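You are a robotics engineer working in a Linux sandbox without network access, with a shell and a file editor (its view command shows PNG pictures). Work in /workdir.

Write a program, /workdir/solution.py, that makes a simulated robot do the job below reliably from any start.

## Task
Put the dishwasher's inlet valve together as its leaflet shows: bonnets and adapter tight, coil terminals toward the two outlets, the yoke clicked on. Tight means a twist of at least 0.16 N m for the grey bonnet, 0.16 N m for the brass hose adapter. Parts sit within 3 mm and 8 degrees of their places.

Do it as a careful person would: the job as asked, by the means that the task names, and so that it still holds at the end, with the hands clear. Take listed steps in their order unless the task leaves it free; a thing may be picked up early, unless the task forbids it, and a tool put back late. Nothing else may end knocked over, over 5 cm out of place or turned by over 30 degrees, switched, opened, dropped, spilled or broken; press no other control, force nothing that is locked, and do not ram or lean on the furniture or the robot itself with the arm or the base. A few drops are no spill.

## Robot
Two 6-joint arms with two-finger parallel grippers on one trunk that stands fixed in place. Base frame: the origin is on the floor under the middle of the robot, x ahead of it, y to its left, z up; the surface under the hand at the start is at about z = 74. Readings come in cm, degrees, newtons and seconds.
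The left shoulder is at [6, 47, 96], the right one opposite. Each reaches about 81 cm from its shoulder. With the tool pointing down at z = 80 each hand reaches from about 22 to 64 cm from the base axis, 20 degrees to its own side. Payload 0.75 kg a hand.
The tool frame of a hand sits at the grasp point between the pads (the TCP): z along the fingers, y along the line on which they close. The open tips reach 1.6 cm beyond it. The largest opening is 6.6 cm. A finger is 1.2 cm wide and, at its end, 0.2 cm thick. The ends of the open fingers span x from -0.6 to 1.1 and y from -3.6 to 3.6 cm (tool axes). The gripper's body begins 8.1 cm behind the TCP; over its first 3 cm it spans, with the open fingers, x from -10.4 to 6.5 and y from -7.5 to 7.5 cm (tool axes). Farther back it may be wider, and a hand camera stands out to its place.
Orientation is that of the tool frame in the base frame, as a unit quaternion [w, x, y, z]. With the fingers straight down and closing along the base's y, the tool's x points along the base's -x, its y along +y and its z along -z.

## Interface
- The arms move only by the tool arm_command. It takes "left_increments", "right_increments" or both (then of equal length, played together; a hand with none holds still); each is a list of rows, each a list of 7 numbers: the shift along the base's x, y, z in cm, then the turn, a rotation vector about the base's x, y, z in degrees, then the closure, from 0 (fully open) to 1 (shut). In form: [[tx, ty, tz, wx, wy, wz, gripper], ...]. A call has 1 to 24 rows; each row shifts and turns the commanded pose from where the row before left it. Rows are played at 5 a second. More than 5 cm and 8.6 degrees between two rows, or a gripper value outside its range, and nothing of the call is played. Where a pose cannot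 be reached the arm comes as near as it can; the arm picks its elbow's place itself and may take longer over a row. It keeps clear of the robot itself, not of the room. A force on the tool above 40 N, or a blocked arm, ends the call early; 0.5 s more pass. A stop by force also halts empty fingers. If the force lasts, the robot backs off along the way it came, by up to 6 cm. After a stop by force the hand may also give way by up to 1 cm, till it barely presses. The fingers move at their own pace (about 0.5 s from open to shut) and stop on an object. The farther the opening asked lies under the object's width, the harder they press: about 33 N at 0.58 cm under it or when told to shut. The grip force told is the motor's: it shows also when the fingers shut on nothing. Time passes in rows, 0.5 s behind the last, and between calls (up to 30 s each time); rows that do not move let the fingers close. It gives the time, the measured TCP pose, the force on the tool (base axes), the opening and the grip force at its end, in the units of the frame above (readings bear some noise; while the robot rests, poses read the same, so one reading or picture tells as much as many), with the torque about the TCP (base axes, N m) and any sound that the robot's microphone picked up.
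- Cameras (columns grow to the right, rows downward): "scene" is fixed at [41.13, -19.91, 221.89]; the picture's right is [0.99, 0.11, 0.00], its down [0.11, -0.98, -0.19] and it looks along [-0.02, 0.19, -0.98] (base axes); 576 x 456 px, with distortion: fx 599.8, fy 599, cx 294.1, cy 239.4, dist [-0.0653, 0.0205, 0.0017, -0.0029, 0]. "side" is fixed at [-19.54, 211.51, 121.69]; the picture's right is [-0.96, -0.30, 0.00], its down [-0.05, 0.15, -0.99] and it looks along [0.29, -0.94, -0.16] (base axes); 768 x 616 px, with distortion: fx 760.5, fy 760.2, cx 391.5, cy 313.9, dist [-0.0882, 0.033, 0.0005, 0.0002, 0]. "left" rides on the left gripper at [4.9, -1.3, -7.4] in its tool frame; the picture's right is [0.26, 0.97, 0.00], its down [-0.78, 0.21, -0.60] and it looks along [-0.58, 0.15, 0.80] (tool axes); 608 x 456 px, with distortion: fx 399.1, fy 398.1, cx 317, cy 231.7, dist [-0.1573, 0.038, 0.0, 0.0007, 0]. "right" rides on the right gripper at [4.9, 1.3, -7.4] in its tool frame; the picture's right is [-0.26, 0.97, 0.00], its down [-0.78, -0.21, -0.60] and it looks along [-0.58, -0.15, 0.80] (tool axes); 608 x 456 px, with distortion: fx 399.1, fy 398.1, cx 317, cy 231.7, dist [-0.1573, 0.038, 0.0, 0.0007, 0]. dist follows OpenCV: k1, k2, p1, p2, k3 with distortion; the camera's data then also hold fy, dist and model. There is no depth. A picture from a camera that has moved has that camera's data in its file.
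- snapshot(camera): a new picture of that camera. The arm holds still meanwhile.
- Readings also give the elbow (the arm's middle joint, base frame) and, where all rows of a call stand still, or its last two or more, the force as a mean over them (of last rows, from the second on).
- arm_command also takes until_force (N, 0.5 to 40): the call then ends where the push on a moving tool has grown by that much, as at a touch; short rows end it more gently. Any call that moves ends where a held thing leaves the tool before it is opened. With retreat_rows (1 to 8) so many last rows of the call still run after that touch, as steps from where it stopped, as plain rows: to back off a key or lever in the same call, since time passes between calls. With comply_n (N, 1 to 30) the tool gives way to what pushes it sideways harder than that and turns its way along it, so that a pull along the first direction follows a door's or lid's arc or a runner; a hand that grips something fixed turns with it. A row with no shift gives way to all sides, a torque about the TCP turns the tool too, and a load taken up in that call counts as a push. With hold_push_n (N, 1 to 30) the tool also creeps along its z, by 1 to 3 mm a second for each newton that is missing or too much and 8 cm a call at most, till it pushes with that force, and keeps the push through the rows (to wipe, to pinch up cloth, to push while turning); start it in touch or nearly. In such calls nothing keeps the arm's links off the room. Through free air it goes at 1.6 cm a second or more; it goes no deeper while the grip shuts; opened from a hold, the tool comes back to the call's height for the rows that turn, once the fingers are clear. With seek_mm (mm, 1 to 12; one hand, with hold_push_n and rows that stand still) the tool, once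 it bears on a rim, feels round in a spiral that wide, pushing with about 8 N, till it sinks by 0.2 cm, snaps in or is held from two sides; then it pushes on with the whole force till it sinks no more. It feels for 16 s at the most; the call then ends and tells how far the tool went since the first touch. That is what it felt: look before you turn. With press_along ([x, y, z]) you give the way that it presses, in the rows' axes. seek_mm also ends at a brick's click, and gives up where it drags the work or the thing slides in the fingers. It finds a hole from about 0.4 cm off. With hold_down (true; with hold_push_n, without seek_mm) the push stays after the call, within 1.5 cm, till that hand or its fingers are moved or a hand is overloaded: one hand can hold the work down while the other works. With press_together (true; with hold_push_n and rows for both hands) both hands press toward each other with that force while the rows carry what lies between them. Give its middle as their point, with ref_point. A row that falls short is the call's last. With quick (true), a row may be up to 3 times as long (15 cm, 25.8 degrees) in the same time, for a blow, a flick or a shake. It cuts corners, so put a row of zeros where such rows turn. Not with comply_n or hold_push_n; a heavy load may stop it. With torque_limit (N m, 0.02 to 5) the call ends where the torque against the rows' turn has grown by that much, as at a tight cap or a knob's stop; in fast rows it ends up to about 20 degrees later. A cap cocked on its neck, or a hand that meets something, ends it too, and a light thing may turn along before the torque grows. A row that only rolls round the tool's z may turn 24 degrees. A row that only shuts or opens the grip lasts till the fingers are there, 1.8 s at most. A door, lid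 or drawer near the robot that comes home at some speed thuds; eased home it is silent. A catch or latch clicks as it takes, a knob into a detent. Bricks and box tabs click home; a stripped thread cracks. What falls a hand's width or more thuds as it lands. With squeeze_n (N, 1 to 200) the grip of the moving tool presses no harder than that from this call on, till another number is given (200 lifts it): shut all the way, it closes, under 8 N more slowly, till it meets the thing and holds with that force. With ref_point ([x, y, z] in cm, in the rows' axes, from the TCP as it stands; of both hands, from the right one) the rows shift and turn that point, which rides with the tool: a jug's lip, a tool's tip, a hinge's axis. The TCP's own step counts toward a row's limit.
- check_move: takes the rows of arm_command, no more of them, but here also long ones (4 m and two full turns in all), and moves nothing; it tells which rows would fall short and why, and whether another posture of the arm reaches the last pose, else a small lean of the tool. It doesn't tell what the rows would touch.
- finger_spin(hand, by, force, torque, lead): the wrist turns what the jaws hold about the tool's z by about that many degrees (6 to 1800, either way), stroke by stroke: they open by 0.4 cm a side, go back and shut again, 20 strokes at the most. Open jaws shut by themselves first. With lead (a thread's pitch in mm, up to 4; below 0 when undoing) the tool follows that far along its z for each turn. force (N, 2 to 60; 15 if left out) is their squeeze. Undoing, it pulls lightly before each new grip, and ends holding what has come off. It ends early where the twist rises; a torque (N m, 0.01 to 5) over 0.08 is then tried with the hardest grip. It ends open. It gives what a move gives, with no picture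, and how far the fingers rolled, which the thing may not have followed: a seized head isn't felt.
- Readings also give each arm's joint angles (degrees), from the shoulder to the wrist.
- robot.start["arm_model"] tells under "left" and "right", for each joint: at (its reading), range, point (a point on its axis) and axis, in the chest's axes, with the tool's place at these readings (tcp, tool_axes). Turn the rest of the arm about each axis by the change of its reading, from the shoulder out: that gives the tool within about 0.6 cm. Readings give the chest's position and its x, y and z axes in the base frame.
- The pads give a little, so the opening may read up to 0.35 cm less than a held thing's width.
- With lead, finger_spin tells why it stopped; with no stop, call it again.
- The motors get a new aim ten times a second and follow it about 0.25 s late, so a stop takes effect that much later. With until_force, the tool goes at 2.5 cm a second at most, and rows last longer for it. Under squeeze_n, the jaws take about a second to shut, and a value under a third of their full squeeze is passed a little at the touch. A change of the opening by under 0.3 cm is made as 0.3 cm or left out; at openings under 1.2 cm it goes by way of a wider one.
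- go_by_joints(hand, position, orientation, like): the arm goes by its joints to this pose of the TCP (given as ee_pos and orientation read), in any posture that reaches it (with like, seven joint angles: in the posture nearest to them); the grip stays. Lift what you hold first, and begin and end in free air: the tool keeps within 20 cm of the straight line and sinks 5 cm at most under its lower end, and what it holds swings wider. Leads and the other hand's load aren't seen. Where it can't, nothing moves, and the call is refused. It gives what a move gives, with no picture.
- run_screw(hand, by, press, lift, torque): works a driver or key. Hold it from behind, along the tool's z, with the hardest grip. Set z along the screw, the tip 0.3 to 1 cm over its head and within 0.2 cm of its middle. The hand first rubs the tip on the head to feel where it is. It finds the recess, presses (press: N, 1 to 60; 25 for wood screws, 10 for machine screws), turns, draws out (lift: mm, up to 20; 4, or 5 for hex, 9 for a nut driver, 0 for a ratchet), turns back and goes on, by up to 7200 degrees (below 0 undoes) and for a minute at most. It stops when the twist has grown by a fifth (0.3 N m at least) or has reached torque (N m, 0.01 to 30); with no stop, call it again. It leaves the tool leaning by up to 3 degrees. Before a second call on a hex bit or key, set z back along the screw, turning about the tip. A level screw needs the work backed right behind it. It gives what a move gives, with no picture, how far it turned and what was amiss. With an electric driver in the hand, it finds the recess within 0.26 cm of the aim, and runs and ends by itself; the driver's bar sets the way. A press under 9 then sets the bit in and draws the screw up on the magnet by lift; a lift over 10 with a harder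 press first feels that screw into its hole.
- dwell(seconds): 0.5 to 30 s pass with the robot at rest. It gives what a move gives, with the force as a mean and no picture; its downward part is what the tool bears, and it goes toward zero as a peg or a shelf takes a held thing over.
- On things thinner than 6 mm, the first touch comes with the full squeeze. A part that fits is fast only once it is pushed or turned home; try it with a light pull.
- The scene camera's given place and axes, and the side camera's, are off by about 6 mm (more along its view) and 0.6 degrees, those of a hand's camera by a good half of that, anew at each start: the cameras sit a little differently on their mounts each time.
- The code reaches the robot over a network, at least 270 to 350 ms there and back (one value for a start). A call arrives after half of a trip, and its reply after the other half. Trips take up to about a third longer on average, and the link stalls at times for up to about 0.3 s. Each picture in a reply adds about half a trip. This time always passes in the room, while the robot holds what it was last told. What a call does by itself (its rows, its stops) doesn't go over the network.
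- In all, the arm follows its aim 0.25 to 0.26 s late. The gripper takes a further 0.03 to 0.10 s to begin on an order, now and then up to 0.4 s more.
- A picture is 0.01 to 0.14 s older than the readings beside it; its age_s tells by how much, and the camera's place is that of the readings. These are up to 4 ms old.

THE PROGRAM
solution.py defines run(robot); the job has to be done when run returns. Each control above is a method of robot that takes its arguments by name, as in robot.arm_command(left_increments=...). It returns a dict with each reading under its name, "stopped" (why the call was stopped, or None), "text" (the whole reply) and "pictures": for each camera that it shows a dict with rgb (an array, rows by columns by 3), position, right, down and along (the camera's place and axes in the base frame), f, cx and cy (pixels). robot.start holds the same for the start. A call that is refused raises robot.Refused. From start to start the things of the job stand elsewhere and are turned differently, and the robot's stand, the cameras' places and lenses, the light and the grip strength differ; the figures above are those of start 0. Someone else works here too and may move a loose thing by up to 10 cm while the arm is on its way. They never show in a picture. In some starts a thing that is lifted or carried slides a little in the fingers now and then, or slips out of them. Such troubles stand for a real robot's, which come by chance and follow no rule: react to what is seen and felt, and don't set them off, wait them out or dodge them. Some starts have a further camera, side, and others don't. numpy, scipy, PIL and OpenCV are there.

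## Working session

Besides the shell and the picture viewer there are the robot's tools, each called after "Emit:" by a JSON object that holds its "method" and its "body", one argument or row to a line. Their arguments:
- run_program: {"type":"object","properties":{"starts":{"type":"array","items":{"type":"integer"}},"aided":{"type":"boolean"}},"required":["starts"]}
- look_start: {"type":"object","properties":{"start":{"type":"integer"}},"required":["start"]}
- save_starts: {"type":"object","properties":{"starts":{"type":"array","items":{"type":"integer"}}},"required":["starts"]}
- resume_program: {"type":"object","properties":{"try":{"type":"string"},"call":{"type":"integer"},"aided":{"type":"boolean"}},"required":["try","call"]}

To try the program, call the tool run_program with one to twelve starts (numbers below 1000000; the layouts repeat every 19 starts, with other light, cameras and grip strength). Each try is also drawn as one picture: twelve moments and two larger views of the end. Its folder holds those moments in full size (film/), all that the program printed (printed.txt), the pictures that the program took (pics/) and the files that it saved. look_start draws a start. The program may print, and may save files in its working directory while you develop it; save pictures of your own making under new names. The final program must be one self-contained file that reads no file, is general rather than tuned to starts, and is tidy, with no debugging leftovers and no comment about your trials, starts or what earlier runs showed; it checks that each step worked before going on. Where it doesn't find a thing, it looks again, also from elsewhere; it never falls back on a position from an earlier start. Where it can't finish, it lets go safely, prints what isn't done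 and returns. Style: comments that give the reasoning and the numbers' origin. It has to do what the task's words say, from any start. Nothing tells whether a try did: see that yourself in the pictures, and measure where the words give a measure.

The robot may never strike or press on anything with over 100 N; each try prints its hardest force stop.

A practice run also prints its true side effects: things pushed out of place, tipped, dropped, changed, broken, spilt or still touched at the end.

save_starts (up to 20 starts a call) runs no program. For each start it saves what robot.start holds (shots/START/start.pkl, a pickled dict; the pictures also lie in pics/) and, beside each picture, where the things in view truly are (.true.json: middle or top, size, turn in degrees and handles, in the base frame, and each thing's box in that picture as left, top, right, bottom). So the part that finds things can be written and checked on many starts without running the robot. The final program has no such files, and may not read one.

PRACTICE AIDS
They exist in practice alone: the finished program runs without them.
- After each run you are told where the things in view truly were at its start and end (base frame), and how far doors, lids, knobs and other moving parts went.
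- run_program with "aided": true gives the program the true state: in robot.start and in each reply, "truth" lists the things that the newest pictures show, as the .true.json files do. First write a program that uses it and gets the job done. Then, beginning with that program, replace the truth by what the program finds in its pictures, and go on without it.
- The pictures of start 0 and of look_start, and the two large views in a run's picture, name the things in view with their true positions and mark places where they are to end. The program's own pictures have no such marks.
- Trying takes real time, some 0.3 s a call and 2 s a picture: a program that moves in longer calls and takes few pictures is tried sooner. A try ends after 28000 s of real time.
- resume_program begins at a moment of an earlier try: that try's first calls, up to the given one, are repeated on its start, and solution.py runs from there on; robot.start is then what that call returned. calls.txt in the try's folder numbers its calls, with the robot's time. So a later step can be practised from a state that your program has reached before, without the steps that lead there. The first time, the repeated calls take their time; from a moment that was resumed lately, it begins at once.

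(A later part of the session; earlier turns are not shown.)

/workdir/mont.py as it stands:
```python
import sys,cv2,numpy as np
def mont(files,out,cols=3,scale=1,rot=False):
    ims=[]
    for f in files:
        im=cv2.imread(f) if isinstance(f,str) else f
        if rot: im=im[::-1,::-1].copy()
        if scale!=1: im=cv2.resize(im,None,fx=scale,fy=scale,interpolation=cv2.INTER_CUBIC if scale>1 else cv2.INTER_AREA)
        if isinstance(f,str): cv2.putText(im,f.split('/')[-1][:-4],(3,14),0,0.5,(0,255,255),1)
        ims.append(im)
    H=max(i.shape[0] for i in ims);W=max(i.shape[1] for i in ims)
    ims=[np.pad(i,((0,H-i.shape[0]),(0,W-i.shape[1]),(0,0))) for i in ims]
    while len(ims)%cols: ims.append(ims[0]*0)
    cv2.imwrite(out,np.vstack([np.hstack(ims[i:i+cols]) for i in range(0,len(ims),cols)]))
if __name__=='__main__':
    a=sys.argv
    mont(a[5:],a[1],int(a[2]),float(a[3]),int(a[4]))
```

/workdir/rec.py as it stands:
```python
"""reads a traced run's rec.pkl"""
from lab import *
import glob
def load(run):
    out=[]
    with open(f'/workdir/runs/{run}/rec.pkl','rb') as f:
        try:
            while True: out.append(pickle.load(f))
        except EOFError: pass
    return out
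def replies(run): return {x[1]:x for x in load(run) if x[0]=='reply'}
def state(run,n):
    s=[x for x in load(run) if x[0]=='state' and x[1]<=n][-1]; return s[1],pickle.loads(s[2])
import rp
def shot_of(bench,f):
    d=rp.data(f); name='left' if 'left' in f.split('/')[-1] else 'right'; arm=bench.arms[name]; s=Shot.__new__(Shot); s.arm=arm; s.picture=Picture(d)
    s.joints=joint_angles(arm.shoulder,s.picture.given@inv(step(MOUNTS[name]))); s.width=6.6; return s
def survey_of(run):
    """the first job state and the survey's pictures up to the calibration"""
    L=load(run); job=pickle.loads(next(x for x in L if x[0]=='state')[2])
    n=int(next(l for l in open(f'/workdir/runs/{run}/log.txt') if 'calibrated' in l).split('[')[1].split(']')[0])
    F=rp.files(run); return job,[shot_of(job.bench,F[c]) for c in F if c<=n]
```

Emit:
{"method": "run_program", "body": {
  "starts": [44,45,46,47,48,49,50,51,52,53,54,55]
}}

```text
start 44: the program ran to its end; ended at 4169 s after 1316 calls; force stops 1, the hardest at 40 N; side effects: none; picture: runs/045_start44/film.png
truly, at the start (base frame, cm): inlet valve body middle [54.7, 2.6, 76.5], turned 2.0 degrees; red diaphragm middle [59.0, 17.7, 74.8], turned 56.0 degrees; steel plunger middle [55.0, 37.6, 76.0], turned 25.0 degrees; blue coil middle [30.5, -12.8, 75.5], turned 110.0 degrees; red diaphragm middle [57.6, 32.4, 74.8], turned 16.0 degrees; steel plunger middle [43.8, 12.8, 76.0], turned -105.0 degrees; orange coil middle [40.3, 1.1, 75.5], turned 15.0 degrees; green flow restrictor middle [39.2, 21.3, 74.6], turned 78.0 degrees; yellow strainer middle [34.8, 20.8, 75.0], turned 87.0 degrees; grey bonnet middle [32.3, 6.0, 75.7], turned 5.0 degrees; grey bonnet middle [43.9, 33.3, 75.7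], turned -97.0 degrees; black yoke middle [58.5, -12.6, 75.0], turned 140.0 degrees; brass hose adapter middle [52.6, 15.8, 75.9], turned 3.0 degrees; brown starter box inner wall middle [41.1, -21.8, 74.1], turned to 0.0 degrees (shut 90.0, open 0.0); brown starter box right front ear middle [29.7, -26.7, 74.1], turned to -0.0 degrees (shut 90.0, open 0.0); brown starter box wall top middle [41.1, -24.3, 74.1], turned to -0.0 degrees (shut 90.0, open 0.0)
truly, at the end (base frame, cm): inlet valve body middle [39.2, -10.4, 76.5], turned 79.0 degrees; red diaphragm middle [41.1, -7.8, 77.6], turned 20.0 degrees; steel plunger middle [41.1, -7.8, 79.6], turned 43.0 degrees; blue coil middle [40.7, -13.7, 80.1], turned 78.0 degrees; red diaphragm middle [39.9, -13.7, 77.6], turned -156.0 degrees; steel plunger middle [39.9, -13.7, 79.6], turned -81.0 degrees; orange coil middle [42.0, -7.9, 80.1], turned 78.0 degrees; green flow restrictor middle [35.3, -9.6, 77.2], turned -123.0 degrees; yellow strainer middle [35.2, -9.6, 78.9], turned -114.0 degrees; grey bonnet middle [39.9, -13.6, 79.6], turned -164.0 degrees; grey bonnet middle [41.1, -7.8, 79.6], turned -136.0 degrees; black yoke middle [40.5, -10.7, 82.6], turned -101.0 degrees; brass hose adapter middle [35.2, -9.6, 79.9], turned 120.0 degrees; brown starter box right back ear middle [29.7, -45.7, 74.1], turned to 0.0 degrees (shut 90.0, open 0.0); brown starter box right lid wing middle [30.7, -54.9, 74.1], turned to 0.0 degrees (shut 90.0, open 0.0); brown starter box back wall middle [41.1, -45.8, 74.1], turned to -0.0 degrees (shut 90.0, open 0.0)
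truly, parts that move: brown starter box inner wall turns from 90 (shut) to 0 (open) degrees: 0 at the start, 0 to 0 on the way, 0 at the end; brown starter box right front ear turns from 90 (shut) to 0 (open) degrees: -0 at the start, -0 to -0 on the way, -0 at the end; brown starter box wall top turns from 90 (shut) to 0 (open) degrees: -0 at the start, -0 to -0 on the way, -0 at the end; brown starter box right lid wing turns from 90 (shut) to 0 (open) degrees: 0 at the start, 0 to 0 on the way, 0 at the end; brown starter box right back ear turns from 90 (shut) to 0 (open) degrees: 0 at the start, 0 to 0 on the way, 0 at the end; brown starter box back wall turns from 90 (shut) to 0 (open) degrees: -0 at the start, -0 to -0 on the way, -0 at the end; brown starter box front wall turns from 90 (shut) to 0 (open) degrees: -0 at the start, -0 to -0 on the way, -0 at the end; brown starter box right side turns from 90 (shut) to 0 (open) degrees: 0 at the start, 0 to 0 on the way, 0 at the end
Setback: the restrictor didn't enter its seat.
Setback: the diaphragm doesn't sit well.
Setback: the plunger isn't where it should be.
Setback: the right hand met something as it took aim.
Setback: the plunger isn't where it should be.
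Setback: the plunger isn't in its seat.
Setback: the plunger isn't in its seat.
Setback: the plunger isn't in its seat.
Setback: the diaphragm doesn't sit well.
Setback: no hand can take the plunger.
Setback: the plunger isn't where it should be.
Setback: the plunger isn't where it should be.
The valve is put together.

start 45: the program ran to its end; ended at 3665 s after 1199 calls; force stops 0; side effects: none; picture: runs/045_start45/film.png
truly, at the start (base frame, cm): inlet valve body middle [46.9, 18.8, 76.5], turned -92.0 degrees; red diaphragm middle [43.4, -12.9, 74.8], turned 170.0 degrees; steel plunger middle [31.0, 9.5, 76.0], turned -69.0 degrees; blue coil middle [32.9, 3.5, 75.5], turned -91.0 degrees; red diaphragm middle [28.0, 26.9, 74.8], turned 22.0 degrees; steel plunger middle [32.8, 19.9, 76.0], turned 16.0 degrees; orange coil middle [31.7, -10.6, 75.5], turned 153.0 degrees; green flow restrictor middle [46.6, 9.4, 74.6], turned 71.0 degrees; yellow strainer middle [42.7, 5.2, 75.0], turned 175.0 degrees; grey bonnet middle [62.8, 16.0, 75.7], turned -93.0 degrees; grey bonnet middle [43.4, 32.9, 75.7], turned -82.0 degrees; black yoke middle [58.4, 6.1, 75.0], turned -85.0 degrees; brass hose adapter middle [60.4, -3.6, 75.9], turned 60.0 degrees; plunger block middle [35.2, 28.4, 74.8], turned -127.0 degrees; brown starter box right front ear middle [29.7, -26.6, 74.1], turned to -0.0 degrees (shut 90.0, open 0.0); brown starter box inner wall middle [41.1, -21.8, 74.1], turned to 0.0 degrees (shut 90.0, open 0.0)
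truly, at the end (base frame, cm): inlet valve body middle [44.8, 19.5, 76.5], turned -103.0 degrees; red diaphragm middle [42.8, 16.8, 77.6], turned -42.0 degrees; steel plunger middle [44.1, 22.7, 79.6], turned -43.0 degrees; blue coil middle [43.3, 22.8, 80.1], turned -102.0 degrees; red diaphragm middle [44.1, 22.7, 77.6], turned 86.0 degrees; steel plunger middle [42.7, 16.9, 79.6], turned 12.0 degrees; orange coil middle [42.0, 17.0, 80.1], turned -103.0 degrees; green flow restrictor middle [48.7, 18.5, 77.2], turned 40.0 degrees; yellow strainer middle [48.6, 18.6, 78.9], turned 143.0 degrees; grey bonnet middle [44.1, 22.7, 79.6], turned 14.0 degrees; grey bonnet middle [42.8, 16.9, 79.6], turned 135.0 degrees; black yoke middle [43.4, 19.8, 82.6], turned -103.0 degrees; brass hose adapter middle [48.7, 18.6, 79.9], turned -116.0 degrees; brown starter box right lid wing middle [30.7, -54.9, 74.1], turned to 0.0 degrees (shut 90.0, open 0.0); brown starter box right back ear middle [29.7, -45.7, 74.1], turned to 0.0 degrees (shut 90.0, open 0.0); brown starter box lid middle [41.1, -54.6, 74.1], turned to -0.0 degrees (shut 90.0, open 0.0)
truly, parts that move: brown starter box right front ear turns from 90 (shut) to 0 (open) degrees: -0 at the start, -0 to -0 on the way, -0 at the end; brown starter box inner wall turns from 90 (shut) to 0 (open) degrees: 0 at the start, 0 to 0 on the way, 0 at the end; brown starter box right back ear turns from 90 (shut) to 0 (open) degrees: 0 at the start, 0 to 0 on the way, 0 at the end; brown starter box right lid wing turns from 90 (shut) to 0 (open) degrees: 0 at the start, 0 to 0 on the way, 0 at the end; brown starter box back wall turns from 90 (shut) to 0 (open) degrees: -0 at the start, -0 to -0 on the way, -0 at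 the end; brown starter box wall top turns from 90 (shut) to 0 (open) degrees: -0 at the start, -0 to -0 on the way, -0 at the end; brown starter box front wall turns from 90 (shut) to 0 (open) degrees: -0 at the start, -0 to -0 on the way, -0 at the end; brown starter box left front ear turns from 90 (shut) to 0 (open) degrees: -0 at the start, -0 to -0 on the way, -0 at the end
Setback: the valve body isn't where it should be.
Setback: no hand can take the bonnet.
Setback: the diaphragm doesn't sit well.
Setback: the diaphragm isn't where it should be.
Setback: the diaphragm isn't where it should be.
Setback: the diaphragm doesn't sit well.
Setback: the valve body isn't where it should be.
Setback: the diaphragm isn't in its seat.
Setback: the diaphragm doesn't sit well.
Setback: the diaphragm isn't where it should be.
Setback: the bonnet isn't where it should be.
The valve is put together.

start 46: the program ran to its end; ended at 1303 s after 431 calls; force stops 0; side effects: diaphragm0 on the floor; picture: runs/045_start46/film.png
truly, at the start (base frame, cm): inlet valve body middle [51.2, 8.7, 76.5], turned 4.0 degrees; red diaphragm middle [60.6, 31.8, 74.8], turned 97.0 degrees; steel plunger middle [33.9, 27.2, 76.0], turned -24.0 degrees; blue coil middle [35.7, -16.5, 75.5], turned -55.0 degrees; red diaphragm middle [48.8, 19.7, 74.8], turned -27.0 degrees; steel plunger middle [28.1, 14.6, 76.0], turned 43.0 degrees; orange coil middle [53.4, -10.5, 75.5], turned 126.0 degrees; green flow restrictor middle [38.6, 17.1, 74.6], turned -140.0 degrees; yellow strainer middle [38.7, -10.7, 75.0], turned 111.0 degrees; grey bonnet middle [58.6, 24.9, 75.7], turned 97.0 degrees; grey bonnet middle [50.8, 27.1, 75.7], turned -161.0 degrees; black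 yoke middle [54.6, -18.8, 75.0], turned -30.0 degrees; brass hose adapter middle [38.6, -5.5, 75.9], turned 14.0 degrees; brown starter box inner wall middle [41.1, -26.8, 74.1], turned to 0.0 degrees (shut 90.0, open 0.0); brown starter box wall top middle [41.1, -29.3, 74.1], turned to -0.0 degrees (shut 90.0, open 0.0); brown starter box front wall middle [41.1, -31.9, 74.1], turned to -0.0 degrees (shut 90.0, open 0.0)
truly, at the end (base frame, cm): inlet valve body middle [26.6, 50.4, 76.5], turned 79.0 degrees; steel plunger middle [33.9, 27.2, 76.0], turned -24.0 degrees; blue coil middle [35.7, -16.5, 75.5], turned -55.0 degrees; red diaphragm middle [34.5, 68.4, 74.8], turned -48.0 degrees; steel plunger middle [28.1, 14.6, 76.0], turned 43.0 degrees; orange coil middle [53.4, -10.5, 75.5], turned 126.0 degrees; green flow restrictor middle [22.7, 51.2, 77.2], turned -89.0 degrees; yellow strainer middle [22.7, 51.2, 78.9], turned 88.0 degrees; grey bonnet middle [58.6, 24.9, 75.7], turned 97.0 degrees; grey bonnet middle [50.8, 27.1, 75.7], turned -161.0 degrees; black yoke middle [54.6, -18.8, 75.0], turned -30.0 degrees; brass hose adapter middle [22.6, 51.2, 79.9], turned -121.0 degrees; brown starter box right back ear middle [29.7, -50.7, 74.1], turned to 0.0 degrees (shut 90.0, open 0.0); brown starter box right lid wing middle [30.7, -59.9, 74.1], turned to 0.0 degrees (shut 90.0, open 0.0); brown starter box back wall middle [41.1, -50.8, 74.1], turned to -0.0 degrees (shut 90.0, open 0.0); brown starter box right side middle [29.7, -41.3, 74.1], turned to 0.0 degrees (shut 90.0, open 0.0)
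truly, parts that move: brown starter box inner wall turns from 90 (shut) to 0 (open) degrees: 0 at the start, 0 to 0 on the way, 0 at the end; brown starter box wall top turns from 90 (shut) to 0 (open) degrees: -0 at the start, -0 to -0 on the way, -0 at the end; brown starter box front wall turns from 90 (shut) to 0 (open) degrees: -0 at the start, -0 to -0 on the way, -0 at the end; brown starter box right back ear turns from 90 (shut) to 0 (open) degrees: 0 at the start, 0 to 0 on the way, 0 at the end; brown starter box right side turns from 90 (shut) to 0 (open) degrees: 0 at the start, 0 to 0 on the way, 0 at the end; brown starter box back wall turns from 90 (shut) to 0 (open) degrees: -0 at the start, -0 to -0 on the way, -0 at the end; brown starter box right front ear turns from 90 (shut) to 0 (open) degrees: -0 at the start, -0 to -0 on the way, -0 at the end; brown starter box left front ear turns from 90 (shut) to 0 (open) degrees: -0 at the start, -0 to -0 on the way, -0 at the end
Setback: the diaphragm isn't where it should be.
Setback: the valve body isn't where it should be.
Setback: there is no place to work on the valve body.
Setback: there is no place to work on the valve body.
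Setback: there is no place to work on the valve body.
Setback: there is no place to work on the valve body.
Setback: there is no place to work on the valve body.
Setback: there is no place to work on the valve body.
Setback: there is no place to work on the valve body.
Setback: there is no place to work on the valve body.
Setback: there is no place to work on the valve body.
Setback: there is no place to work on the valve body.
Not done: diaphragm, diaphragm, plunger, plunger, bonnet, bonnet, blue coil, orange coil, yoke

start 47: the program ran to its end; ended at 3065 s after 1044 calls; force stops 0; side effects: none; picture: runs/045_start47/film.png
truly, at the start (base frame, cm): inlet valve body middle [53.0, 15.6, 76.5], turned 82.0 degrees; red diaphragm middle [48.3, 26.1, 74.8], turned 155.0 degrees; steel plunger middle [41.4, 11.7, 76.0], turned -144.0 degrees; blue coil middle [62.8, -10.3, 75.5], turned 82.0 degrees; red diaphragm middle [50.0, 31.9, 74.8], turned 65.0 degrees; steel plunger middle [34.3, 9.0, 76.0], turned -124.0 degrees; orange coil middle [47.6, -6.9, 75.5], turned -108.0 degrees; green flow restrictor middle [38.5, -7.2, 74.6], turned 121.0 degrees; yellow strainer middle [43.0, 26.1, 75.0], turned -35.0 degrees; grey bonnet middle [60.2, 28.0, 75.7], turned -141.0 degrees; grey bonnet middle [61.8, 39.0, 75.7], turned 117.0 degrees; black yoke middle [53.7, 1.9, 75.0], turned 162.0 degrees; brass hose adapter middle [42.2, -14.0, 75.9], turned 31.0 degrees; brown starter box right front ear middle [34.7, -26.7, 74.1], turned to -0.0 degrees (shut 90.0, open 0.0); brown starter box inner wall middle [46.1, -21.8, 74.1], turned to 0.0 degrees (shut 90.0, open 0.0); brown starter box wall top middle [46.1, -24.3, 74.1], turned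 to -0.0 degrees (shut 90.0, open 0.0)
truly, at the end (base frame, cm): inlet valve body middle [43.2, 15.8, 76.5], turned 55.0 degrees; red diaphragm middle [42.6, 12.5, 77.6], turned 133.0 degrees; steel plunger middle [46.1, 17.5, 79.6], turned -115.0 degrees; blue coil middle [43.2, 12.2, 80.1], turned 56.0 degrees; red diaphragm middle [46.0, 17.5, 77.6], turned 31.0 degrees; steel plunger middle [42.6, 12.5, 79.6], turned -136.0 degrees; orange coil middle [46.7, 17.1, 80.1], turned 56.0 degrees; green flow restrictor middle [39.8, 18.1, 77.2], turned -37.0 degrees; yellow strainer middle [39.9, 18.1, 78.9], turned -58.0 degrees; grey bonnet middle [46.0, 17.5, 79.6], turned -172.0 degrees; grey bonnet middle [42.6, 12.6, 79.6], turned -96.0 degrees; black yoke middle [44.3, 15.0, 82.6], turned 56.0 degrees; brass hose adapter middle [39.8, 18.1, 79.9], turned 15.0 degrees; brown starter box right back ear middle [34.7, -45.7, 74.1], turned to 0.0 degrees (shut 90.0, open 0.0); brown starter box right lid wing middle [35.7, -54.9, 74.1], turned to 0.0 degrees (shut 90.0, open 0.0); brown starter box right side middle [34.7, -36.3, 74.1], turned to 0.0 degrees (shut 90.0, open 0.0)
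truly, parts that move: brown starter box right front ear turns from 90 (shut) to 0 (open) degrees: -0 at the start, -0 to -0 on the way, -0 at the end; brown starter box inner wall turns from 90 (shut) to 0 (open) degrees: 0 at the start, 0 to 0 on the way, 0 at the end; brown starter box wall top turns from 90 (shut) to 0 (open) degrees: -0 at the start, -0 to -0 on the way, -0 at the end; brown starter box right back ear turns from 90 (shut) to 0 (open) degrees: 0 at the start, 0 to 0 on the way, 0 at the end; brown starter box right lid wing turns from 90 (shut) to 0 (open) degrees: 0 at the start, 0 to 0 on the way, 0 at the end; brown starter box right side turns from 90 (shut) to 0 (open) degrees: 0 at the start, 0 to 0 on the way, 0 at the end; brown starter box left front ear turns from 90 (shut) to 0 (open) degrees: -0 at the start, -0 to -0 on the way, -0 at the end; brown starter box front wall turns from 90 (shut) to 0 (open) degrees: -0 at the start, -0 to -0 on the way, -0 at the end
Setback: the adapter slipped out of the fingers.
Setback: the adapter slipped out of the fingers.
Setback: the left arm was stopped (out of reach).
The valve is put together.

start 48: the program ran to its end; ended at 2724 s after 905 calls; force stops 0; side effects: none; picture: runs/045_start48/film.png
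truly, at the start (base frame, cm): inlet valve body middle [43.7, 18.4, 76.5], turned -93.0 degrees; red diaphragm middle [51.7, 1.9, 74.8], turned 60.0 degrees; steel plunger middle [55.6, 6.1, 76.0], turned 74.0 degrees; blue coil middle [31.9, -13.9, 75.5], turned -100.0 degrees; red diaphragm middle [32.0, 20.3, 74.8], turned 101.0 degrees; steel plunger middle [27.9, 26.9, 76.0], turned -25.0 degrees; orange coil middle [32.1, -1.7, 75.5], turned -63.0 degrees; green flow restrictor middle [33.8, 13.6, 74.6], turned -18.0 degrees; yellow strainer middle [38.3, 0.4, 75.0], turned -166.0 degrees; grey bonnet middle [55.1, 17.6, 75.7], turned 123.0 degrees; grey bonnet middle [56.3, 32.6, 75.7], turned 80.0 degrees; black yoke middle [53.4, -13.4, 75.0], turned -163.0 degrees; brass hose adapter middle [45.8, 3.2, 75.9], turned -98.0 degrees; plunger block middle [46.9, 33.8, 74.8], turned -118.0 degrees; brown starter box inner wall middle [41.1, -21.8, 74.1], turned to 0.0 degrees (shut 90.0, open 0.0); brown starter box right front ear middle [29.7, -26.7, 74.1], turned to -0.0 degrees (shut 90.0, open 0.0)
truly, at the end (base frame, cm): inlet valve body middle [44.1, 18.6, 76.5], turned -94.0 degrees; red diaphragm middle [42.6, 15.6, 77.6], turned 73.0 degrees; steel plunger middle [42.6, 15.6, 79.6], turned 75.0 degrees; blue coil middle [42.2, 21.7, 80.1], turned -94.0 degrees; red diaphragm middle [42.9, 21.7, 77.6], turned 132.0 degrees; steel plunger middle [42.9, 21.6, 79.6], turned -1.0 degrees; orange coil middle [41.9, 15.7, 80.1], turned -93.0 degrees; green flow restrictor middle [48.2, 18.3, 77.2], turned -20.0 degrees; yellow strainer middle [48.2, 18.3, 78.9], turned 172.0 degrees; grey bonnet middle [42.5, 15.7, 79.6], turned -27.0 degrees;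 grey bonnet middle [43.0, 21.7, 79.6], turned 99.0 degrees; black yoke middle [42.8, 18.7, 82.6], turned 86.0 degrees; brass hose adapter middle [48.1, 18.3, 79.9], turned 72.0 degrees; brown starter box right lid wing middle [30.7, -54.9, 74.1], turned to 0.0 degrees (shut 90.0, open 0.0); brown starter box right back ear middle [29.7, -45.7, 74.1], turned to 0.0 degrees (shut 90.0, open 0.0); brown starter box lid middle [41.1, -54.7, 74.1], turned to -0.0 degrees (shut 90.0, open 0.0)
truly, parts that move: brown starter box inner wall turns from 90 (shut) to 0 (open) degrees: 0 at the start, 0 to 0 on the way, 0 at the end; brown starter box right front ear turns from 90 (shut) to 0 (open) degrees: -0 at the start, -0 to -0 on the way, -0 at the end; brown starter box right back ear turns from 90 (shut) to 0 (open) degrees: 0 at the start, 0 to 0 on the way, 0 at the end; brown starter box right lid wing turns from 90 (shut) to 0 (open) degrees: 0 at the start, 0 to 0 on the way, 0 at the end; brown starter box back wall turns from 90 (shut) to 0 (open) degrees: -0 at the start, -0 to -0 on the way, -0 at the end; brown starter box wall top turns from 90 (shut) to 0 (open) degrees: -0 at the start, -0 to -0 on the way, -0 at the end; brown starter box front wall turns from 90 (shut) to 0 (open) degrees: -0 at the start, -0 to -0 on the way, -0 at the end; brown starter box right side turns from 90 (shut) to 0 (open) degrees: 0 at the start, 0 to 0 on the way, 0 at the end
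Setback: the valve body isn't where it should be.
Setback: the diaphragm doesn't sit well.
Setback: the fingers didn't close squarely on the bonnet.
Setback: the bonnet isn't where it should be.
The valve is put together.

start 49: the program ran to its end; ended at 2485 s after 807 calls; force stops 0; side effects: none; picture: runs/045_start49/film.png
truly, at the start (base frame, cm): inlet valve body middle [45.2, 14.0, 76.5], turned -90.0 degrees; red diaphragm middle [29.4, 30.0, 74.8], turned -131.0 degrees; steel plunger middle [48.2, 35.8, 76.0], turned -94.0 degrees; blue coil middle [31.4, 1.3, 75.5], turned 92.0 degrees; red diaphragm middle [45.6, 0.9, 74.8], turned -13.0 degrees; steel plunger middle [68.2, 35.3, 76.0], turned -18.0 degrees; orange coil middle [33.6, 17.6, 75.5], turned 94.0 degrees; green flow restrictor middle [56.6, 22.8, 74.6], turned -120.0 degrees; yellow strainer middle [52.0, -2.7, 75.0], turned 69.0 degrees; grey bonnet middle [55.9, 9.8, 75.7], turned -176.0 degrees; grey bonnet middle [44.6, 29.1, 75.7], turned 81.0 degrees; black yoke middle [47.9, -8.4, 75.0], turned -9.0 degrees; brass hose adapter middle [36.5, -14.7, 75.9], turned 50.0 degrees; brown starter box inner wall middle [41.1, -21.8, 74.1], turned to 0.0 degrees (shut 90.0, open 0.0); brown starter box wall top middle [41.1, -24.3, 74.1], turned to -0.0 degrees (shut 90.0, open 0.0); brown starter box front wall middle [41.1, -26.9, 74.1], turned to -0.0 degrees (shut 90.0, open 0.0)
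truly, at the end (base frame, cm): inlet valve body middle [45.9, 13.8, 76.5], turned -94.0 degrees; red diaphragm middle [44.7, 16.9, 77.6], turned -145.0 degrees; steel plunger middle [44.7, 17.0, 79.6], turned -128.0 degrees; blue coil middle [44.0, 17.1, 80.1], turned -93.0 degrees; red diaphragm middle [44.3, 11.0, 77.6], turned -18.0 degrees; steel plunger middle [44.3, 11.0, 79.6], turned -59.0 degrees; orange coil middle [43.6, 11.0, 80.1], turned -93.0 degrees; green flow restrictor middle [50.0, 13.6, 77.2], turned -132.0 degrees; yellow strainer middle [49.9, 13.6, 78.9], turned 12.0 degrees; grey bonnet middle [44.3, 10.9, 79.6], turned -156.0 degrees; grey bonnet middle [44.7, 16.9, 79.6], turned -144.0 degrees; black yoke middle [44.5, 13.9, 82.6], turned 86.0 degrees; brass hose adapter middle [49.9, 13.6, 79.9], turned -122.0 degrees; brown starter box right lid wing middle [30.7, -54.9, 74.1], turned to 0.0 degrees (shut 90.0, open 0.0); brown starter box right back ear middle [29.7, -45.7, 74.1], turned to 0.0 degrees (shut 90.0, open 0.0); brown starter box lid middle [41.1, -54.6, 74.1], turned to -0.0 degrees (shut 90.0, open 0.0)
truly, parts that move: brown starter box inner wall turns from 90 (shut) to 0 (open) degrees: 0 at the start, 0 to 0 on the way, 0 at the end; brown starter box wall top turns from 90 (shut) to 0 (open) degrees: -0 at the start, -0 to -0 on the way, -0 at the end; brown starter box front wall turns from 90 (shut) to 0 (open) degrees: -0 at the start, -0 to -0 on the way, -0 at the end; brown starter box right back ear turns from 90 (shut) to 0 (open) degrees: 0 at the start, 0 to 0 on the way, 0 at the end; brown starter box right lid wing turns from 90 (shut) to 0 (open) degrees: 0 at the start, 0 to 0 on the way, 0 at the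 end; brown starter box back wall turns from 90 (shut) to 0 (open) degrees: -0 at the start, -0 to -0 on the way, -0 at the end; brown starter box right front ear turns from 90 (shut) to 0 (open) degrees: -0 at the start, -0 to -0 on the way, -0 at the end; brown starter box left front ear turns from 90 (shut) to 0 (open) degrees: -0 at the start, -0 to -0 on the way, -0 at the end
The valve is put together.

start 50: the program ran to its end; ended at 2789 s after 897 calls; force stops 0; side effects: none; picture: runs/045_start50/film.png
truly, at the start (base frame, cm): inlet valve body middle [43.6, 8.6, 76.5], turned 156.0 degrees; red diaphragm middle [35.6, 25.2, 74.8], turned -120.0 degrees; steel plunger middle [51.7, -5.8, 76.0], turned 138.0 degrees; blue coil middle [52.7, -12.2, 75.5], turned 99.0 degrees; red diaphragm middle [59.5, 18.4, 74.8], turned -119.0 degrees; steel plunger middle [61.9, 7.1, 76.0], turned 36.0 degrees; orange coil middle [41.8, -10.5, 75.5], turned -18.0 degrees; green flow restrictor middle [36.5, -19.6, 74.6], turned 162.0 degrees; yellow strainer middle [33.7, -9.9, 75.0], turned 102.0 degrees; grey bonnet middle [44.0, 29.3, 75.7], turned 96.0 degrees; grey bonnet middle [59.4, 12.5, 75.7], turned -172.0 degrees; black yoke middle [63.9, -12.9, 75.0], turned 80.0 degrees; brass hose adapter middle [59.0, -23.2, 75.9], turned 28.0 degrees; brown starter box right front ear middle [34.7, -31.7, 74.1], turned to -0.0 degrees (shut 90.0, open 0.0); brown starter box inner wall middle [46.1, -26.8, 74.1], turned to 0.0 degrees (shut 90.0, open 0.0); brown starter box wall top middle [46.1, -29.3, 74.1], turned to -0.0 degrees (shut 90.0, open 0.0)
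truly, at the end (base frame, cm): inlet valve body middle [42.3, 12.5, 76.5], turned 169.0 degrees; red diaphragm middle [45.4, 13.3, 77.6], turned -125.0 degrees; steel plunger middle [39.6, 14.5, 79.6], turned 173.0 degrees; blue coil middle [45.6, 14.0, 80.1], turned 170.0 degrees; red diaphragm middle [39.6, 14.4, 77.6], turned 147.0 degrees; steel plunger middle [45.5, 13.3, 79.6], turned -73.0 degrees; orange coil middle [39.8, 15.2, 80.1], turned 170.0 degrees; green flow restrictor middle [41.5, 8.5, 77.2], turned -31.0 degrees; yellow strainer middle [41.5, 8.5, 78.9], turned 121.0 degrees; grey bonnet middle [45.5, 13.3, 79.6], turned -146.0 degrees; grey bonnet middle [39.6, 14.4, 79.6], turned -135.0 degrees; black yoke middle [42.6, 13.8, 82.6], turned 169.0 degrees; brass hose adapter middle [41.5, 8.5, 79.9], turned -133.0 degrees; brown starter box right back ear middle [34.7, -50.7, 74.1], turned to 0.0 degrees (shut 90.0, open 0.0); brown starter box right side middle [34.7, -41.3, 74.1], turned to 0.0 degrees (shut 90.0, open 0.0); brown starter box right lid wing middle [35.7, -59.9, 74.1], turned to 0.0 degrees (shut 90.0, open 0.0)
truly, parts that move: brown starter box right front ear turns from 90 (shut) to 0 (open) degrees: -0 at the start, -0 to -0 on the way, -0 at the end; brown starter box inner wall turns from 90 (shut) to 0 (open) degrees: 0 at the start, 0 to 0 on the way, 0 at the end; brown starter box wall top turns from 90 (shut) to 0 (open) degrees: -0 at the start, -0 to -0 on the way, -0 at the end; brown starter box right back ear turns from 90 (shut) to 0 (open) degrees: 0 at the start, 0 to 0 on the way, 0 at the end; brown starter box right side turns from 90 (shut) to 0 (open) degrees: 0 at the start, 0 to 0 on the way, 0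 at the end; brown starter box right lid wing turns from 90 (shut) to 0 (open) degrees: 0 at the start, 0 to 0 on the way, 0 at the end; brown starter box front wall turns from 90 (shut) to 0 (open) degrees: -0 at the start, -0 to -0 on the way, -0 at the end; brown starter box left front ear turns from 90 (shut) to 0 (open) degrees: -0 at the start, -0 to -0 on the way, -0 at the end
The valve is put together.

start 51: the program ran to its end; ended at 2813 s after 932 calls; force stops 0; side effects: none; picture: runs/045_start51/film.png
truly, at the start (base frame, cm): inlet valve body middle [44.9, 6.5, 76.5], turned 179.0 degrees; red diaphragm middle [40.7, -5.9, 74.8], turned 140.0 degrees; steel plunger middle [57.5, -4.8, 76.0], turned -153.0 degrees; blue coil middle [39.0, -16.3, 75.5], turned 47.0 degrees; red diaphragm middle [27.1, 3.5, 74.8], turned 29.0 degrees; steel plunger middle [28.9, 17.5, 76.0], turned 175.0 degrees; orange coil middle [48.5, -5.6, 75.5], turned -117.0 degrees; green flow restrictor middle [49.8, 15.7, 74.6], turned 0.0 degrees; yellow strainer middle [35.1, -1.3, 75.0], turned -77.0 degrees; grey bonnet middle [59.0, 15.6, 75.7], turned 7.0 degrees; grey bonnet middle [29.9, 25.3, 75.7], turned 86.0 degrees; black yoke middle [48.8, -16.5, 75.0], turned 130.0 degrees; brass hose adapter middle [30.5, -24.9, 75.9], turned -64.0 degrees; brown starter box inner wall middle [41.1, -31.8, 74.1], turned to 0.0 degrees (shut 90.0, open 0.0); brown starter box wall top middle [41.1, -34.3, 74.1], turned to -0.0 degrees (shut 90.0, open 0.0); brown starter box right front ear middle [29.7, -36.7, 74.1], turned to -0.0 degrees (shut 90.0, open 0.0)
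truly, at the end (base frame, cm): inlet valve body middle [37.7, 9.2, 76.5], turned -170.0 degrees; red diaphragm middle [34.6, 10.0, 77.6], turned 155.0 degrees; steel plunger middle [40.4, 11.0, 79.6], turned -131.0 degrees; blue coil middle [40.2, 11.8, 80.1], turned -169.0 degrees; red diaphragm middle [40.4, 11.0, 77.6], turned 11.0 degrees; steel plunger middle [34.6, 10.1, 79.6], turned 12.0 degrees; orange coil middle [34.5, 10.8, 80.1], turned -171.0 degrees; green flow restrictor middle [38.5, 5.3, 77.2], turned -27.0 degrees; yellow strainer middle [38.5, 5.2, 78.9], turned -78.0 degrees; grey bonnet middle [34.5, 10.0, 79.6], turned 31.0 degrees; grey bonnet middle [40.4, 11.0, 79.6], turned 52.0 degrees; black yoke middle [37.5, 10.5, 82.6], turned -170.0 degrees; brass hose adapter middle [38.4, 5.2, 79.9], turned 130.0 degrees; brown starter box right side middle [29.7, -46.3, 74.1], turned to 0.0 degrees (shut 90.0, open 0.0); brown starter box right back ear middle [29.7, -55.7, 74.1], turned to 0.0 degrees (shut 90.0, open 0.0); brown starter box middle [41.1, -46.3, 74.1], turned -180.0 degrees
truly, parts that move: brown starter box inner wall turns from 90 (shut) to 0 (open) degrees: 0 at the start, 0 to 0 on the way, 0 at the end; brown starter box wall top turns from 90 (shut) to 0 (open) degrees: -0 at the start, -0 to -0 on the way, -0 at the end; brown starter box right front ear turns from 90 (shut) to 0 (open) degrees: -0 at the start, -0 to -0 on the way, -0 at the end; brown starter box right side turns from 90 (shut) to 0 (open) degrees: 0 at the start, 0 to 0 on the way, 0 at the end; brown starter box right back ear turns from 90 (shut) to 0 (open) degrees: 0 at the start, 0 to 0 on the way, 0 at the end; brown starter box front wall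 turns from 90 (shut) to 0 (open) degrees: -0 at the start, -0 to -0 on the way, -0 at the end; brown starter box left front ear turns from 90 (shut) to 0 (open) degrees: -0 at the start, -0 to -0 on the way, -0 at the end; brown starter box back wall turns from 90 (shut) to 0 (open) degrees: -0 at the start, -0 to -0 on the way, -0 at the end
Setback: the plunger slipped out of the fingers.
Setback: the blue coil isn't where it should be.
Setback: the blue coil slipped out of the fingers.
The valve is put together.

start 52: the program ran to its end; ended at 2514 s after 828 calls; force stops 0; side effects: none; picture: runs/045_start52/film.png
truly, at the start (base frame, cm): inlet valve body middle [48.3, 15.4, 76.5], turned -169.0 degrees; red diaphragm middle [49.9, 37.0, 74.8], turned 12.0 degrees; steel plunger middle [37.7, -2.6, 76.0], turned 15.0 degrees; blue coil middle [55.6, 1.4, 75.5], turned -81.0 degrees; red diaphragm middle [44.4, 36.2, 74.8], turned -68.0 degrees; steel plunger middle [32.1, 34.3, 76.0], turned 85.0 degrees; orange coil middle [63.8, 11.3, 75.5], turned 29.0 degrees; green flow restrictor middle [55.0, -15.3, 74.6], turned 133.0 degrees; yellow strainer middle [44.4, 31.4, 75.0], turned 68.0 degrees; grey bonnet middle [45.6, -2.2, 75.7], turned -46.0 degrees; grey bonnet middle [68.6, 36.4, 75.7], turned 119.0 degrees; black yoke middle [31.8, -14.3, 75.0], turned 95.0 degrees; brass hose adapter middle [59.2, -5.7, 75.9], turned -63.0 degrees; brown starter box right front ear middle [34.7, -26.7, 74.1], turned to -0.0 degrees (shut 90.0, open 0.0); brown starter box inner wall middle [46.1, -21.8, 74.1], turned to 0.0 degrees (shut 90.0, open 0.0); plunger block middle [54.2, 28.8, 74.8], turned -73.0 degrees
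truly, at the end (base frame, cm): inlet valve body middle [44.9, 18.2, 76.5], turned -173.0 degrees; red diaphragm middle [47.8, 19.9, 77.6], turned -10.0 degrees; steel plunger middle [41.8, 19.3, 79.6], turned -102.0 degrees; blue coil middle [47.6, 20.7, 80.1], turned -173.0 degrees; red diaphragm middle [41.8, 19.2, 77.6], turned -92.0 degrees; orange coil middle [41.7, 20.0, 80.1], turned -173.0 degrees; green flow restrictor middle [45.4, 14.3, 77.2], turned -26.0 degrees; yellow strainer middle [45.4, 14.3, 78.9], turned 47.0 degrees; grey bonnet middle [41.8, 19.2, 79.6], turned 85.0 degrees; grey bonnet middle [47.8, 19.9, 79.6], turned -141.0 degrees; black yoke middle [44.8, 19.6, 82.6], turned 7.0 degrees; brass hose adapter middle [45.4, 14.2, 79.9], turned 132.0 degrees; brown starter box right back ear middle [34.7, -45.7, 74.1], turned to 0.0 degrees (shut 90.0, open 0.0); brown starter box right lid wing middle [35.7, -54.9, 74.1], turned to 0.0 degrees (shut 90.0, open 0.0); brown starter box right side middle [34.7, -36.3, 74.1], turned to 0.0 degrees (shut 90.0, open 0.0); brown starter box back wall middle [46.1, -45.8, 74.1], turned to -0.0 degrees (shut 90.0, open 0.0)
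truly, parts that move: brown starter box right front ear turns from 90 (shut) to 0 (open) degrees: -0 at the start, -0 to -0 on the way, -0 at the end; brown starter box inner wall turns from 90 (shut) to 0 (open) degrees: 0 at the start, 0 to 0 on the way, 0 at the end; brown starter box wall top turns from 90 (shut) to 0 (open) degrees: -0 at the start, -0 to -0 on the way, -0 at the end; brown starter box right back ear turns from 90 (shut) to 0 (open) degrees: 0 at the start, 0 to 0 on the way, 0 at the end; brown starter box right lid wing turns from 90 (shut) to 0 (open) degrees: 0 at the start, 0 to 0 on the way, 0 at the end; brown starter box right side turns from 90 (shut) to 0 (open) degrees: 0 at the start, 0 to 0 on the way, 0 at the end; brown starter box left front ear turns from 90 (shut) to 0 (open) degrees: -0 at the start, -0 to -0 on the way, -0 at the end; brown starter box back wall turns from 90 (shut) to 0 (open) degrees: -0 at the start, -0 to -0 on the way, -0 at the end
Setback: the blue coil isn't where it should be.
The valve is put together.

start 53: the program ran to its end; ended at 2411 s after 803 calls; force stops 0; side effects: none; picture: runs/045_start53/film.png
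truly, at the start (base frame, cm): inlet valve body middle [52.3, 3.3, 76.5], turned -119.0 degrees; red diaphragm middle [42.8, 26.5, 74.8], turned 108.0 degrees; steel plunger middle [39.4, 11.9, 76.0], turned 174.0 degrees; blue coil middle [60.8, -8.8, 75.5], turned 80.0 degrees; red diaphragm middle [38.7, 7.4, 74.8], turned -67.0 degrees; steel plunger middle [61.3, 21.8, 76.0], turned 61.0 degrees; orange coil middle [47.3, -11.8, 75.5], turned -147.0 degrees; green flow restrictor middle [40.3, -14.7, 74.6], turned -124.0 degrees; yellow strainer middle [37.9, -19.8, 75.0], turned 106.0 degrees; grey bonnet middle [28.9, 3.5, 75.7], turned 154.0 degrees; grey bonnet middle [55.2, 23.1, 75.7], turned 28.0 degrees; black yoke middle [54.0, 15.9, 75.0], turned -4.0 degrees; brass hose adapter middle [30.6, -17.8, 75.9], turned -43.0 degrees; plunger block middle [32.1, 19.8, 74.8], turned -79.0 degrees; brown starter box inner wall middle [41.1, -31.8, 74.1], turned to 0.0 degrees (shut 90.0, open 0.0); brown starter box right front ear middle [29.7, -36.7, 74.1], turned to -0.0 degrees (shut 90.0, open 0.0)
truly, at the end (base frame, cm): inlet valve body middle [33.9, -4.1, 76.5], turned -84.0 degrees; red diaphragm middle [32.3, -1.2, 77.6], turned 75.0 degrees; steel plunger middle [32.3, -1.2, 79.6], turned 148.0 degrees; blue coil middle [31.5, -1.4, 80.1], turned -85.0 degrees; red diaphragm middle [32.9, -7.2, 77.6], turned -71.0 degrees; steel plunger middle [32.8, -7.2, 79.6], turned 12.0 degrees; orange coil middle [32.2, -7.2, 80.1], turned -85.0 degrees; green flow restrictor middle [38.0, -3.7, 77.2], turned -122.0 degrees; yellow strainer middle [37.9, -3.7, 78.9], turned 124.0 degrees; grey bonnet middle [32.9, -7.2, 79.6], turned 88.0 degrees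; grey bonnet middle [32.3, -1.2, 79.6], turned 4.0 degrees; black yoke middle [32.6, -4.2, 82.6], turned -84.0 degrees; brass hose adapter middle [38.0, -3.7, 79.9], turned 104.0 degrees; brown starter box right side middle [29.7, -46.3, 74.1], turned to 0.0 degrees (shut 90.0, open 0.0); brown starter box right back ear middle [29.7, -55.7, 74.1], turned to 0.0 degrees (shut 90.0, open 0.0); brown starter box middle [41.1, -46.3, 74.1], turned -180.0 degrees
truly, parts that move: brown starter box inner wall turns from 90 (shut) to 0 (open) degrees: 0 at the start, 0 to 0 on the way, 0 at the end; brown starter box right front ear turns from 90 (shut) to 0 (open) degrees: -0 at the start, -0 to -0 on the way, -0 at the end; brown starter box wall top turns from 90 (shut) to 0 (open) degrees: -0 at the start, -0 to -0 on the way, -0 at the end; brown starter box right side turns from 90 (shut) to 0 (open) degrees: 0 at the start, 0 to 0 on the way, 0 at the end; brown starter box right back ear turns from 90 (shut) to 0 (open) degrees: 0 at the start, 0 to 0 on the way, 0 at the end; brown starter box front wall turns from 90 (shut) to 0 (open) degrees: -0 at the start, -0 to -0 on the way, -0 at the end; brown starter box left front ear turns from 90 (shut) to 0 (open) degrees: -0 at the start, -0 to -0 on the way, -0 at the end
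Setback: the fingers didn't get down to the bonnet.
The valve is put together.

start 54: the program ran to its end; ended at 2195 s after 750 calls; force stops 0; side effects: none; picture: runs/045_start54/film.png
truly, at the start (base frame, cm): inlet valve body middle [29.6, 11.3, 76.5], turned 32.0 degrees; red diaphragm middle [22.8, 26.2, 74.8], turned -38.0 degrees; steel plunger middle [33.9, 29.6, 76.0], turned 22.0 degrees; blue coil middle [37.5, -12.8, 75.5], turned -42.0 degrees; red diaphragm middle [52.2, 23.2, 74.8], turned -180.0 degrees; steel plunger middle [44.1, 32.0, 76.0], turned 134.0 degrees; orange coil middle [30.4, -4.2, 75.5], turned 8.0 degrees; green flow restrictor middle [45.6, -7.9, 74.6], turned -54.0 degrees; yellow strainer middle [28.3, 25.1, 75.0], turned 144.0 degrees; grey bonnet middle [42.7, 12.8, 75.7], turned 96.0 degrees; grey bonnet middle [59.1, 34.4, 75.6], turned 6.0 degrees; black yoke middle [52.1, 13.6, 75.0], turned -96.0 degrees; brass hose adapter middle [45.3, 1.0, 75.9], turned 85.0 degrees; brown starter box inner wall middle [36.1, -26.8, 74.1], turned to 0.0 degrees (shut 90.0, open 0.0); brown starter box wall top middle [36.1, -29.3, 74.1], turned to -0.0 degrees (shut 90.0, open 0.0); plunger block middle [42.9, 22.1, 74.8], turned -70.0 degrees
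truly, at the end (base frame, cm): inlet valve body middle [29.9, 11.4, 76.5], turned 26.0 degrees; red diaphragm middle [33.2, 11.5, 77.6], turned 72.0 degrees; steel plunger middle [33.2, 11.4, 79.6], turned -2.0 degrees; blue coil middle [28.2, 8.3, 80.1], turned 25.0 degrees; red diaphragm middle [27.7, 8.9, 77.6], turned 142.0 degrees; steel plunger middle [27.8, 8.9, 79.6], turned 89.0 degrees; orange coil middle [33.5, 10.8, 80.1], turned 25.0 degrees; green flow restrictor middle [28.2, 15.1, 77.2], turned 33.0 degrees; yellow strainer middle [28.2, 15.1, 78.9], turned 120.0 degrees; grey bonnet middle [27.8, 8.9, 79.6], turned 78.0 degrees; grey bonnet middle [33.2, 11.5, 79.6], turned -125.0 degrees; black yoke middle [30.5, 10.2, 82.6], turned 26.0 degrees; brass hose adapter middle [28.2, 15.1, 79.9], turned -147.0 degrees; brown starter box right back ear middle [24.7, -50.7, 74.1], turned to 0.0 degrees (shut 90.0, open 0.0); brown starter box back wall middle [36.1, -50.8, 74.1], turned to -0.0 degrees (shut 90.0, open 0.0); brown starter box right lid wing middle [25.7, -59.9, 74.1], turned to 0.0 degrees (shut 90.0, open 0.0)
truly, parts that move: brown starter box inner wall turns from 90 (shut) to 0 (open) degrees: 0 at the start, 0 to 0 on the way, 0 at the end; brown starter box wall top turns from 90 (shut) to 0 (open) degrees: -0 at the start, -0 to -0 on the way, -0 at the end; brown starter box right front ear turns from 90 (shut) to 0 (open) degrees: -0 at the start, -0 to -0 on the way, -0 at the end; brown starter box back wall turns from 90 (shut) to 0 (open) degrees: -0 at the start, -0 to -0 on the way, -0 at the end; brown starter box right back ear turns from 90 (shut) to 0 (open) degrees: 0 at the start, 0 to 0 on the way, 0 at the end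; brown starter box front wall turns from 90 (shut) to 0 (open) degrees: -0 at the start, -0 to -0 on the way, -0 at the end; brown starter box left front ear turns from 90 (shut) to 0 (open) degrees: -0 at the start, -0 to -0 on the way, -0 at the end; brown starter box right lid wing turns from 90 (shut) to 0 (open) degrees: 0 at the start, 0 to 0 on the way, 0 at the end
The valve is put together.

start 55: the program ran to its end; ended at 2708 s after 892 calls; force stops 0; side effects: none; picture: runs/045_start55/film.png
truly, at the start (base frame, cm): inlet valve body middle [38.5, 0.6, 76.5], turned -134.0 degrees; red diaphragm middle [30.6, 16.9, 74.8], turned 17.0 degrees; steel plunger middle [48.9, 22.2, 76.0], turned 10.0 degrees; blue coil middle [30.9, -30.3, 75.5], turned 166.0 degrees; red diaphragm middle [58.6, 16.9, 74.8], turned -55.0 degrees; steel plunger middle [47.8, 15.0, 76.0], turned 74.0 degrees; orange coil middle [36.9, -15.0, 75.5], turned 138.0 degrees; green flow restrictor middle [47.2, -10.9, 74.6], turned -18.0 degrees; yellow strainer middle [55.3, -13.3, 75.0], turned 75.0 degrees; grey bonnet middle [52.8, 5.2, 75.7], turned -80.0 degrees; grey bonnet middle [52.0, -2.6, 75.7], turned -159.0 degrees; black yoke middle [56.0, -19.0, 75.0], turned -179.0 degrees; brass hose adapter middle [54.6, -24.1, 75.9], turned 96.0 degrees; brown starter box inner wall middle [41.1, -36.8, 74.1], turned to 0.0 degrees (shut 90.0, open 0.0); brown starter box wall top middle [41.1, -39.3, 74.1], turned to -0.0 degrees (shut 90.0, open 0.0); brown starter box right front ear middle [29.7, -41.6, 74.1], turned to -0.0 degrees (shut 90.0, open 0.0)
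truly, at the end (base frame, cm): inlet valve body middle [34.3, -1.9, 76.5], turned -94.0 degrees; red diaphragm middle [33.1, 1.3, 77.6], turned -1.0 degrees; steel plunger middle [32.7, -4.8, 79.6], turned 125.0 degrees; blue coil middle [32.4, 1.4, 80.1], turned -95.0 degrees; red diaphragm middle [32.7, -4.8, 77.6], turned -96.0 degrees; steel plunger middle [33.1, 1.2, 79.6], turned 45.0 degrees; orange coil middle [31.8, -4.7, 80.1], turned -94.0 degrees; green flow restrictor middle [38.2, -2.2, 77.2], turned 0.0 degrees; yellow strainer middle [38.3, -2.2, 78.9], turned 103.0 degrees; grey bonnet middle [32.7, -4.8, 79.6], turned -163.0 degrees; grey bonnet middle [33.1, 1.2, 79.6], turned 144.0 degrees; black yoke middle [32.9, -1.8, 82.6], turned -94.0 degrees; brass hose adapter middle [38.3, -2.2, 79.9], turned -93.0 degrees; brown starter box right side middle [30.2, -51.4, 74.2], turned to 0.0 degrees (shut 90.0, open 0.0); brown starter box right front ear middle [30.3, -41.7, 74.1], turned to 0.0 degrees (shut 90.0, open 0.0); brown starter box middle [41.6, -51.5, 74.2], turned 179.0 degrees
truly, parts that move: brown starter box inner wall turns from 90 (shut) to 0 (open) degrees: 0 at the start, 0 to 0 on the way, 0 at the end; brown starter box wall top turns from 90 (shut) to 0 (open) degrees: -0 at the start, -0 to 0.1 on the way, 0.1 at the end; brown starter box right front ear turns from 90 (shut) to 0 (open) degrees: -0 at the start, -0 to -0 on the way, 0 at the end; brown starter box right side turns from 90 (shut) to 0 (open) degrees: 0 at the start, 0 to 0 on the way, 0 at the end; brown starter box left front ear turns from 90 (shut) to 0 (open) degrees: -0 at the start, -0 to -0 on the way, 0 at the end; brown starter box front wall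 turns from 90 (shut) to 0 (open) degrees: -0 at the start, -0 to -0 on the way, 0 at the end
Setback: the fingers didn't close squarely on the plunger.
Setback: the bonnet slipped out of the fingers.
Setback: the right arm was stopped (out of reach).
The valve is put together.
```

```bash
cd /workdir && ls runs | tail -13 && ls runs/045_start46 && ls runs/045_start46/pics | wc -l && cat runs/045_start46/printed.txt | head -30 && cat rp.py rr.py
```

```text
044_start43
045_start44
045_start45
045_start46
045_start47
045_start48
045_start49
045_start50
045_start51
045_start52
045_start53
045_start54
045_start55
calls.txt
film
film.png
pics
printed.txt
solution.py
248
Setback: the diaphragm isn't where it should be.
Setback: the valve body isn't where it should be.
Setback: there is no place to work on the valve body.
Setback: there is no place to work on the valve body.
Setback: there is no place to work on the valve body.
Setback: there is no place to work on the valve body.
Setback: there is no place to work on the valve body.
Setback: there is no place to work on the valve body.
Setback: there is no place to work on the valve body.
Setback: there is no place to work on the valve body.
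Setback: there is no place to work on the valve body.
Setback: there is no place to work on the valve body.
Not done: diaphragm, diaphragm, plunger, plunger, bonnet, bonnet, blue coil, orange coil, yoke
"""pictures of a run by call number"""
import glob,json,sys,cv2,numpy as np
from mont import mont
def files(run):
    calls=[int(l.split()[0]) for l in open(f'/workdir/runs/{run}/calls.txt') if 'snapshot' in l]
    F=sorted((f for f in glob.glob(f'/workdir/runs/{run}/pics/*.png') if not f.split('/')[-1].startswith('000')),key=lambda f:int(f.split('/')[-1].split('_')[0]))
    return dict(zip(calls,F))
def data(f):
    d=json.load(open(f[:-4]+'.json')); d['rgb']=cv2.imread(f)[:,:,::-1]; return d
if __name__=='__main__':
    F=files(sys.argv[1]); ims=[]
    for c in sys.argv[4:]:
        im=cv2.imread(F[int(c)]); cv2.putText(im,c,(3,20),0,.7,(0,255,255),2); ims.append(im)
    mont(ims,'/workdir/v/a.png',int(sys.argv[2]),float(sys.argv[3]))
"""python3 rr.py RUN first last: replies with the true state of what is near the hand"""
from rec import *
R=replies(sys.argv[1])
for n in range(int(sys.argv[2]),int(sys.argv[3])+1):
    _,_,name,k,r=R[n]
    if name=='snapshot': print(n,'snap'); continue
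    h=k.get('hand') or ('left' if 'left_increments' in k else 'right'); T=r.get('truth') or []
    body=next((x for x in T if 'valve body' in x['name']),None); near=[x for x in T if x['name'] in KINDS and x is not body and norm(np.array(x['centre'][:2])-r[h+'_ee_pos'][:2])<3.5]
    near=sorted(near,key=lambda x:-x['centre'][2])[:int(sys.argv[4]) if len(sys.argv)>4 else 1]
    print(n,name[:3],len(k.get(h+'_increments',[])),{a:b for a,b in k.items() if a in('hold_push_n','torque_limit')}.values().__repr__()[12:-1],r[h+'_ee_pos'],r[h+'_force'],r[h+'_wrist_torque'],r[h+'_gripper_width'],
      body and (body['centre'][:2],body['yaw'],body['tilt']),[(x['name'].split()[-1],apply(inv(place_of(body)),x['centre']).round(2).tolist() if body else x['centre'],x['yaw'],x['tilt']) for x in near],'STOP' if r['stopped'] else '',*[l for l in r['text'].split('\n') if 'heard' in l])
```

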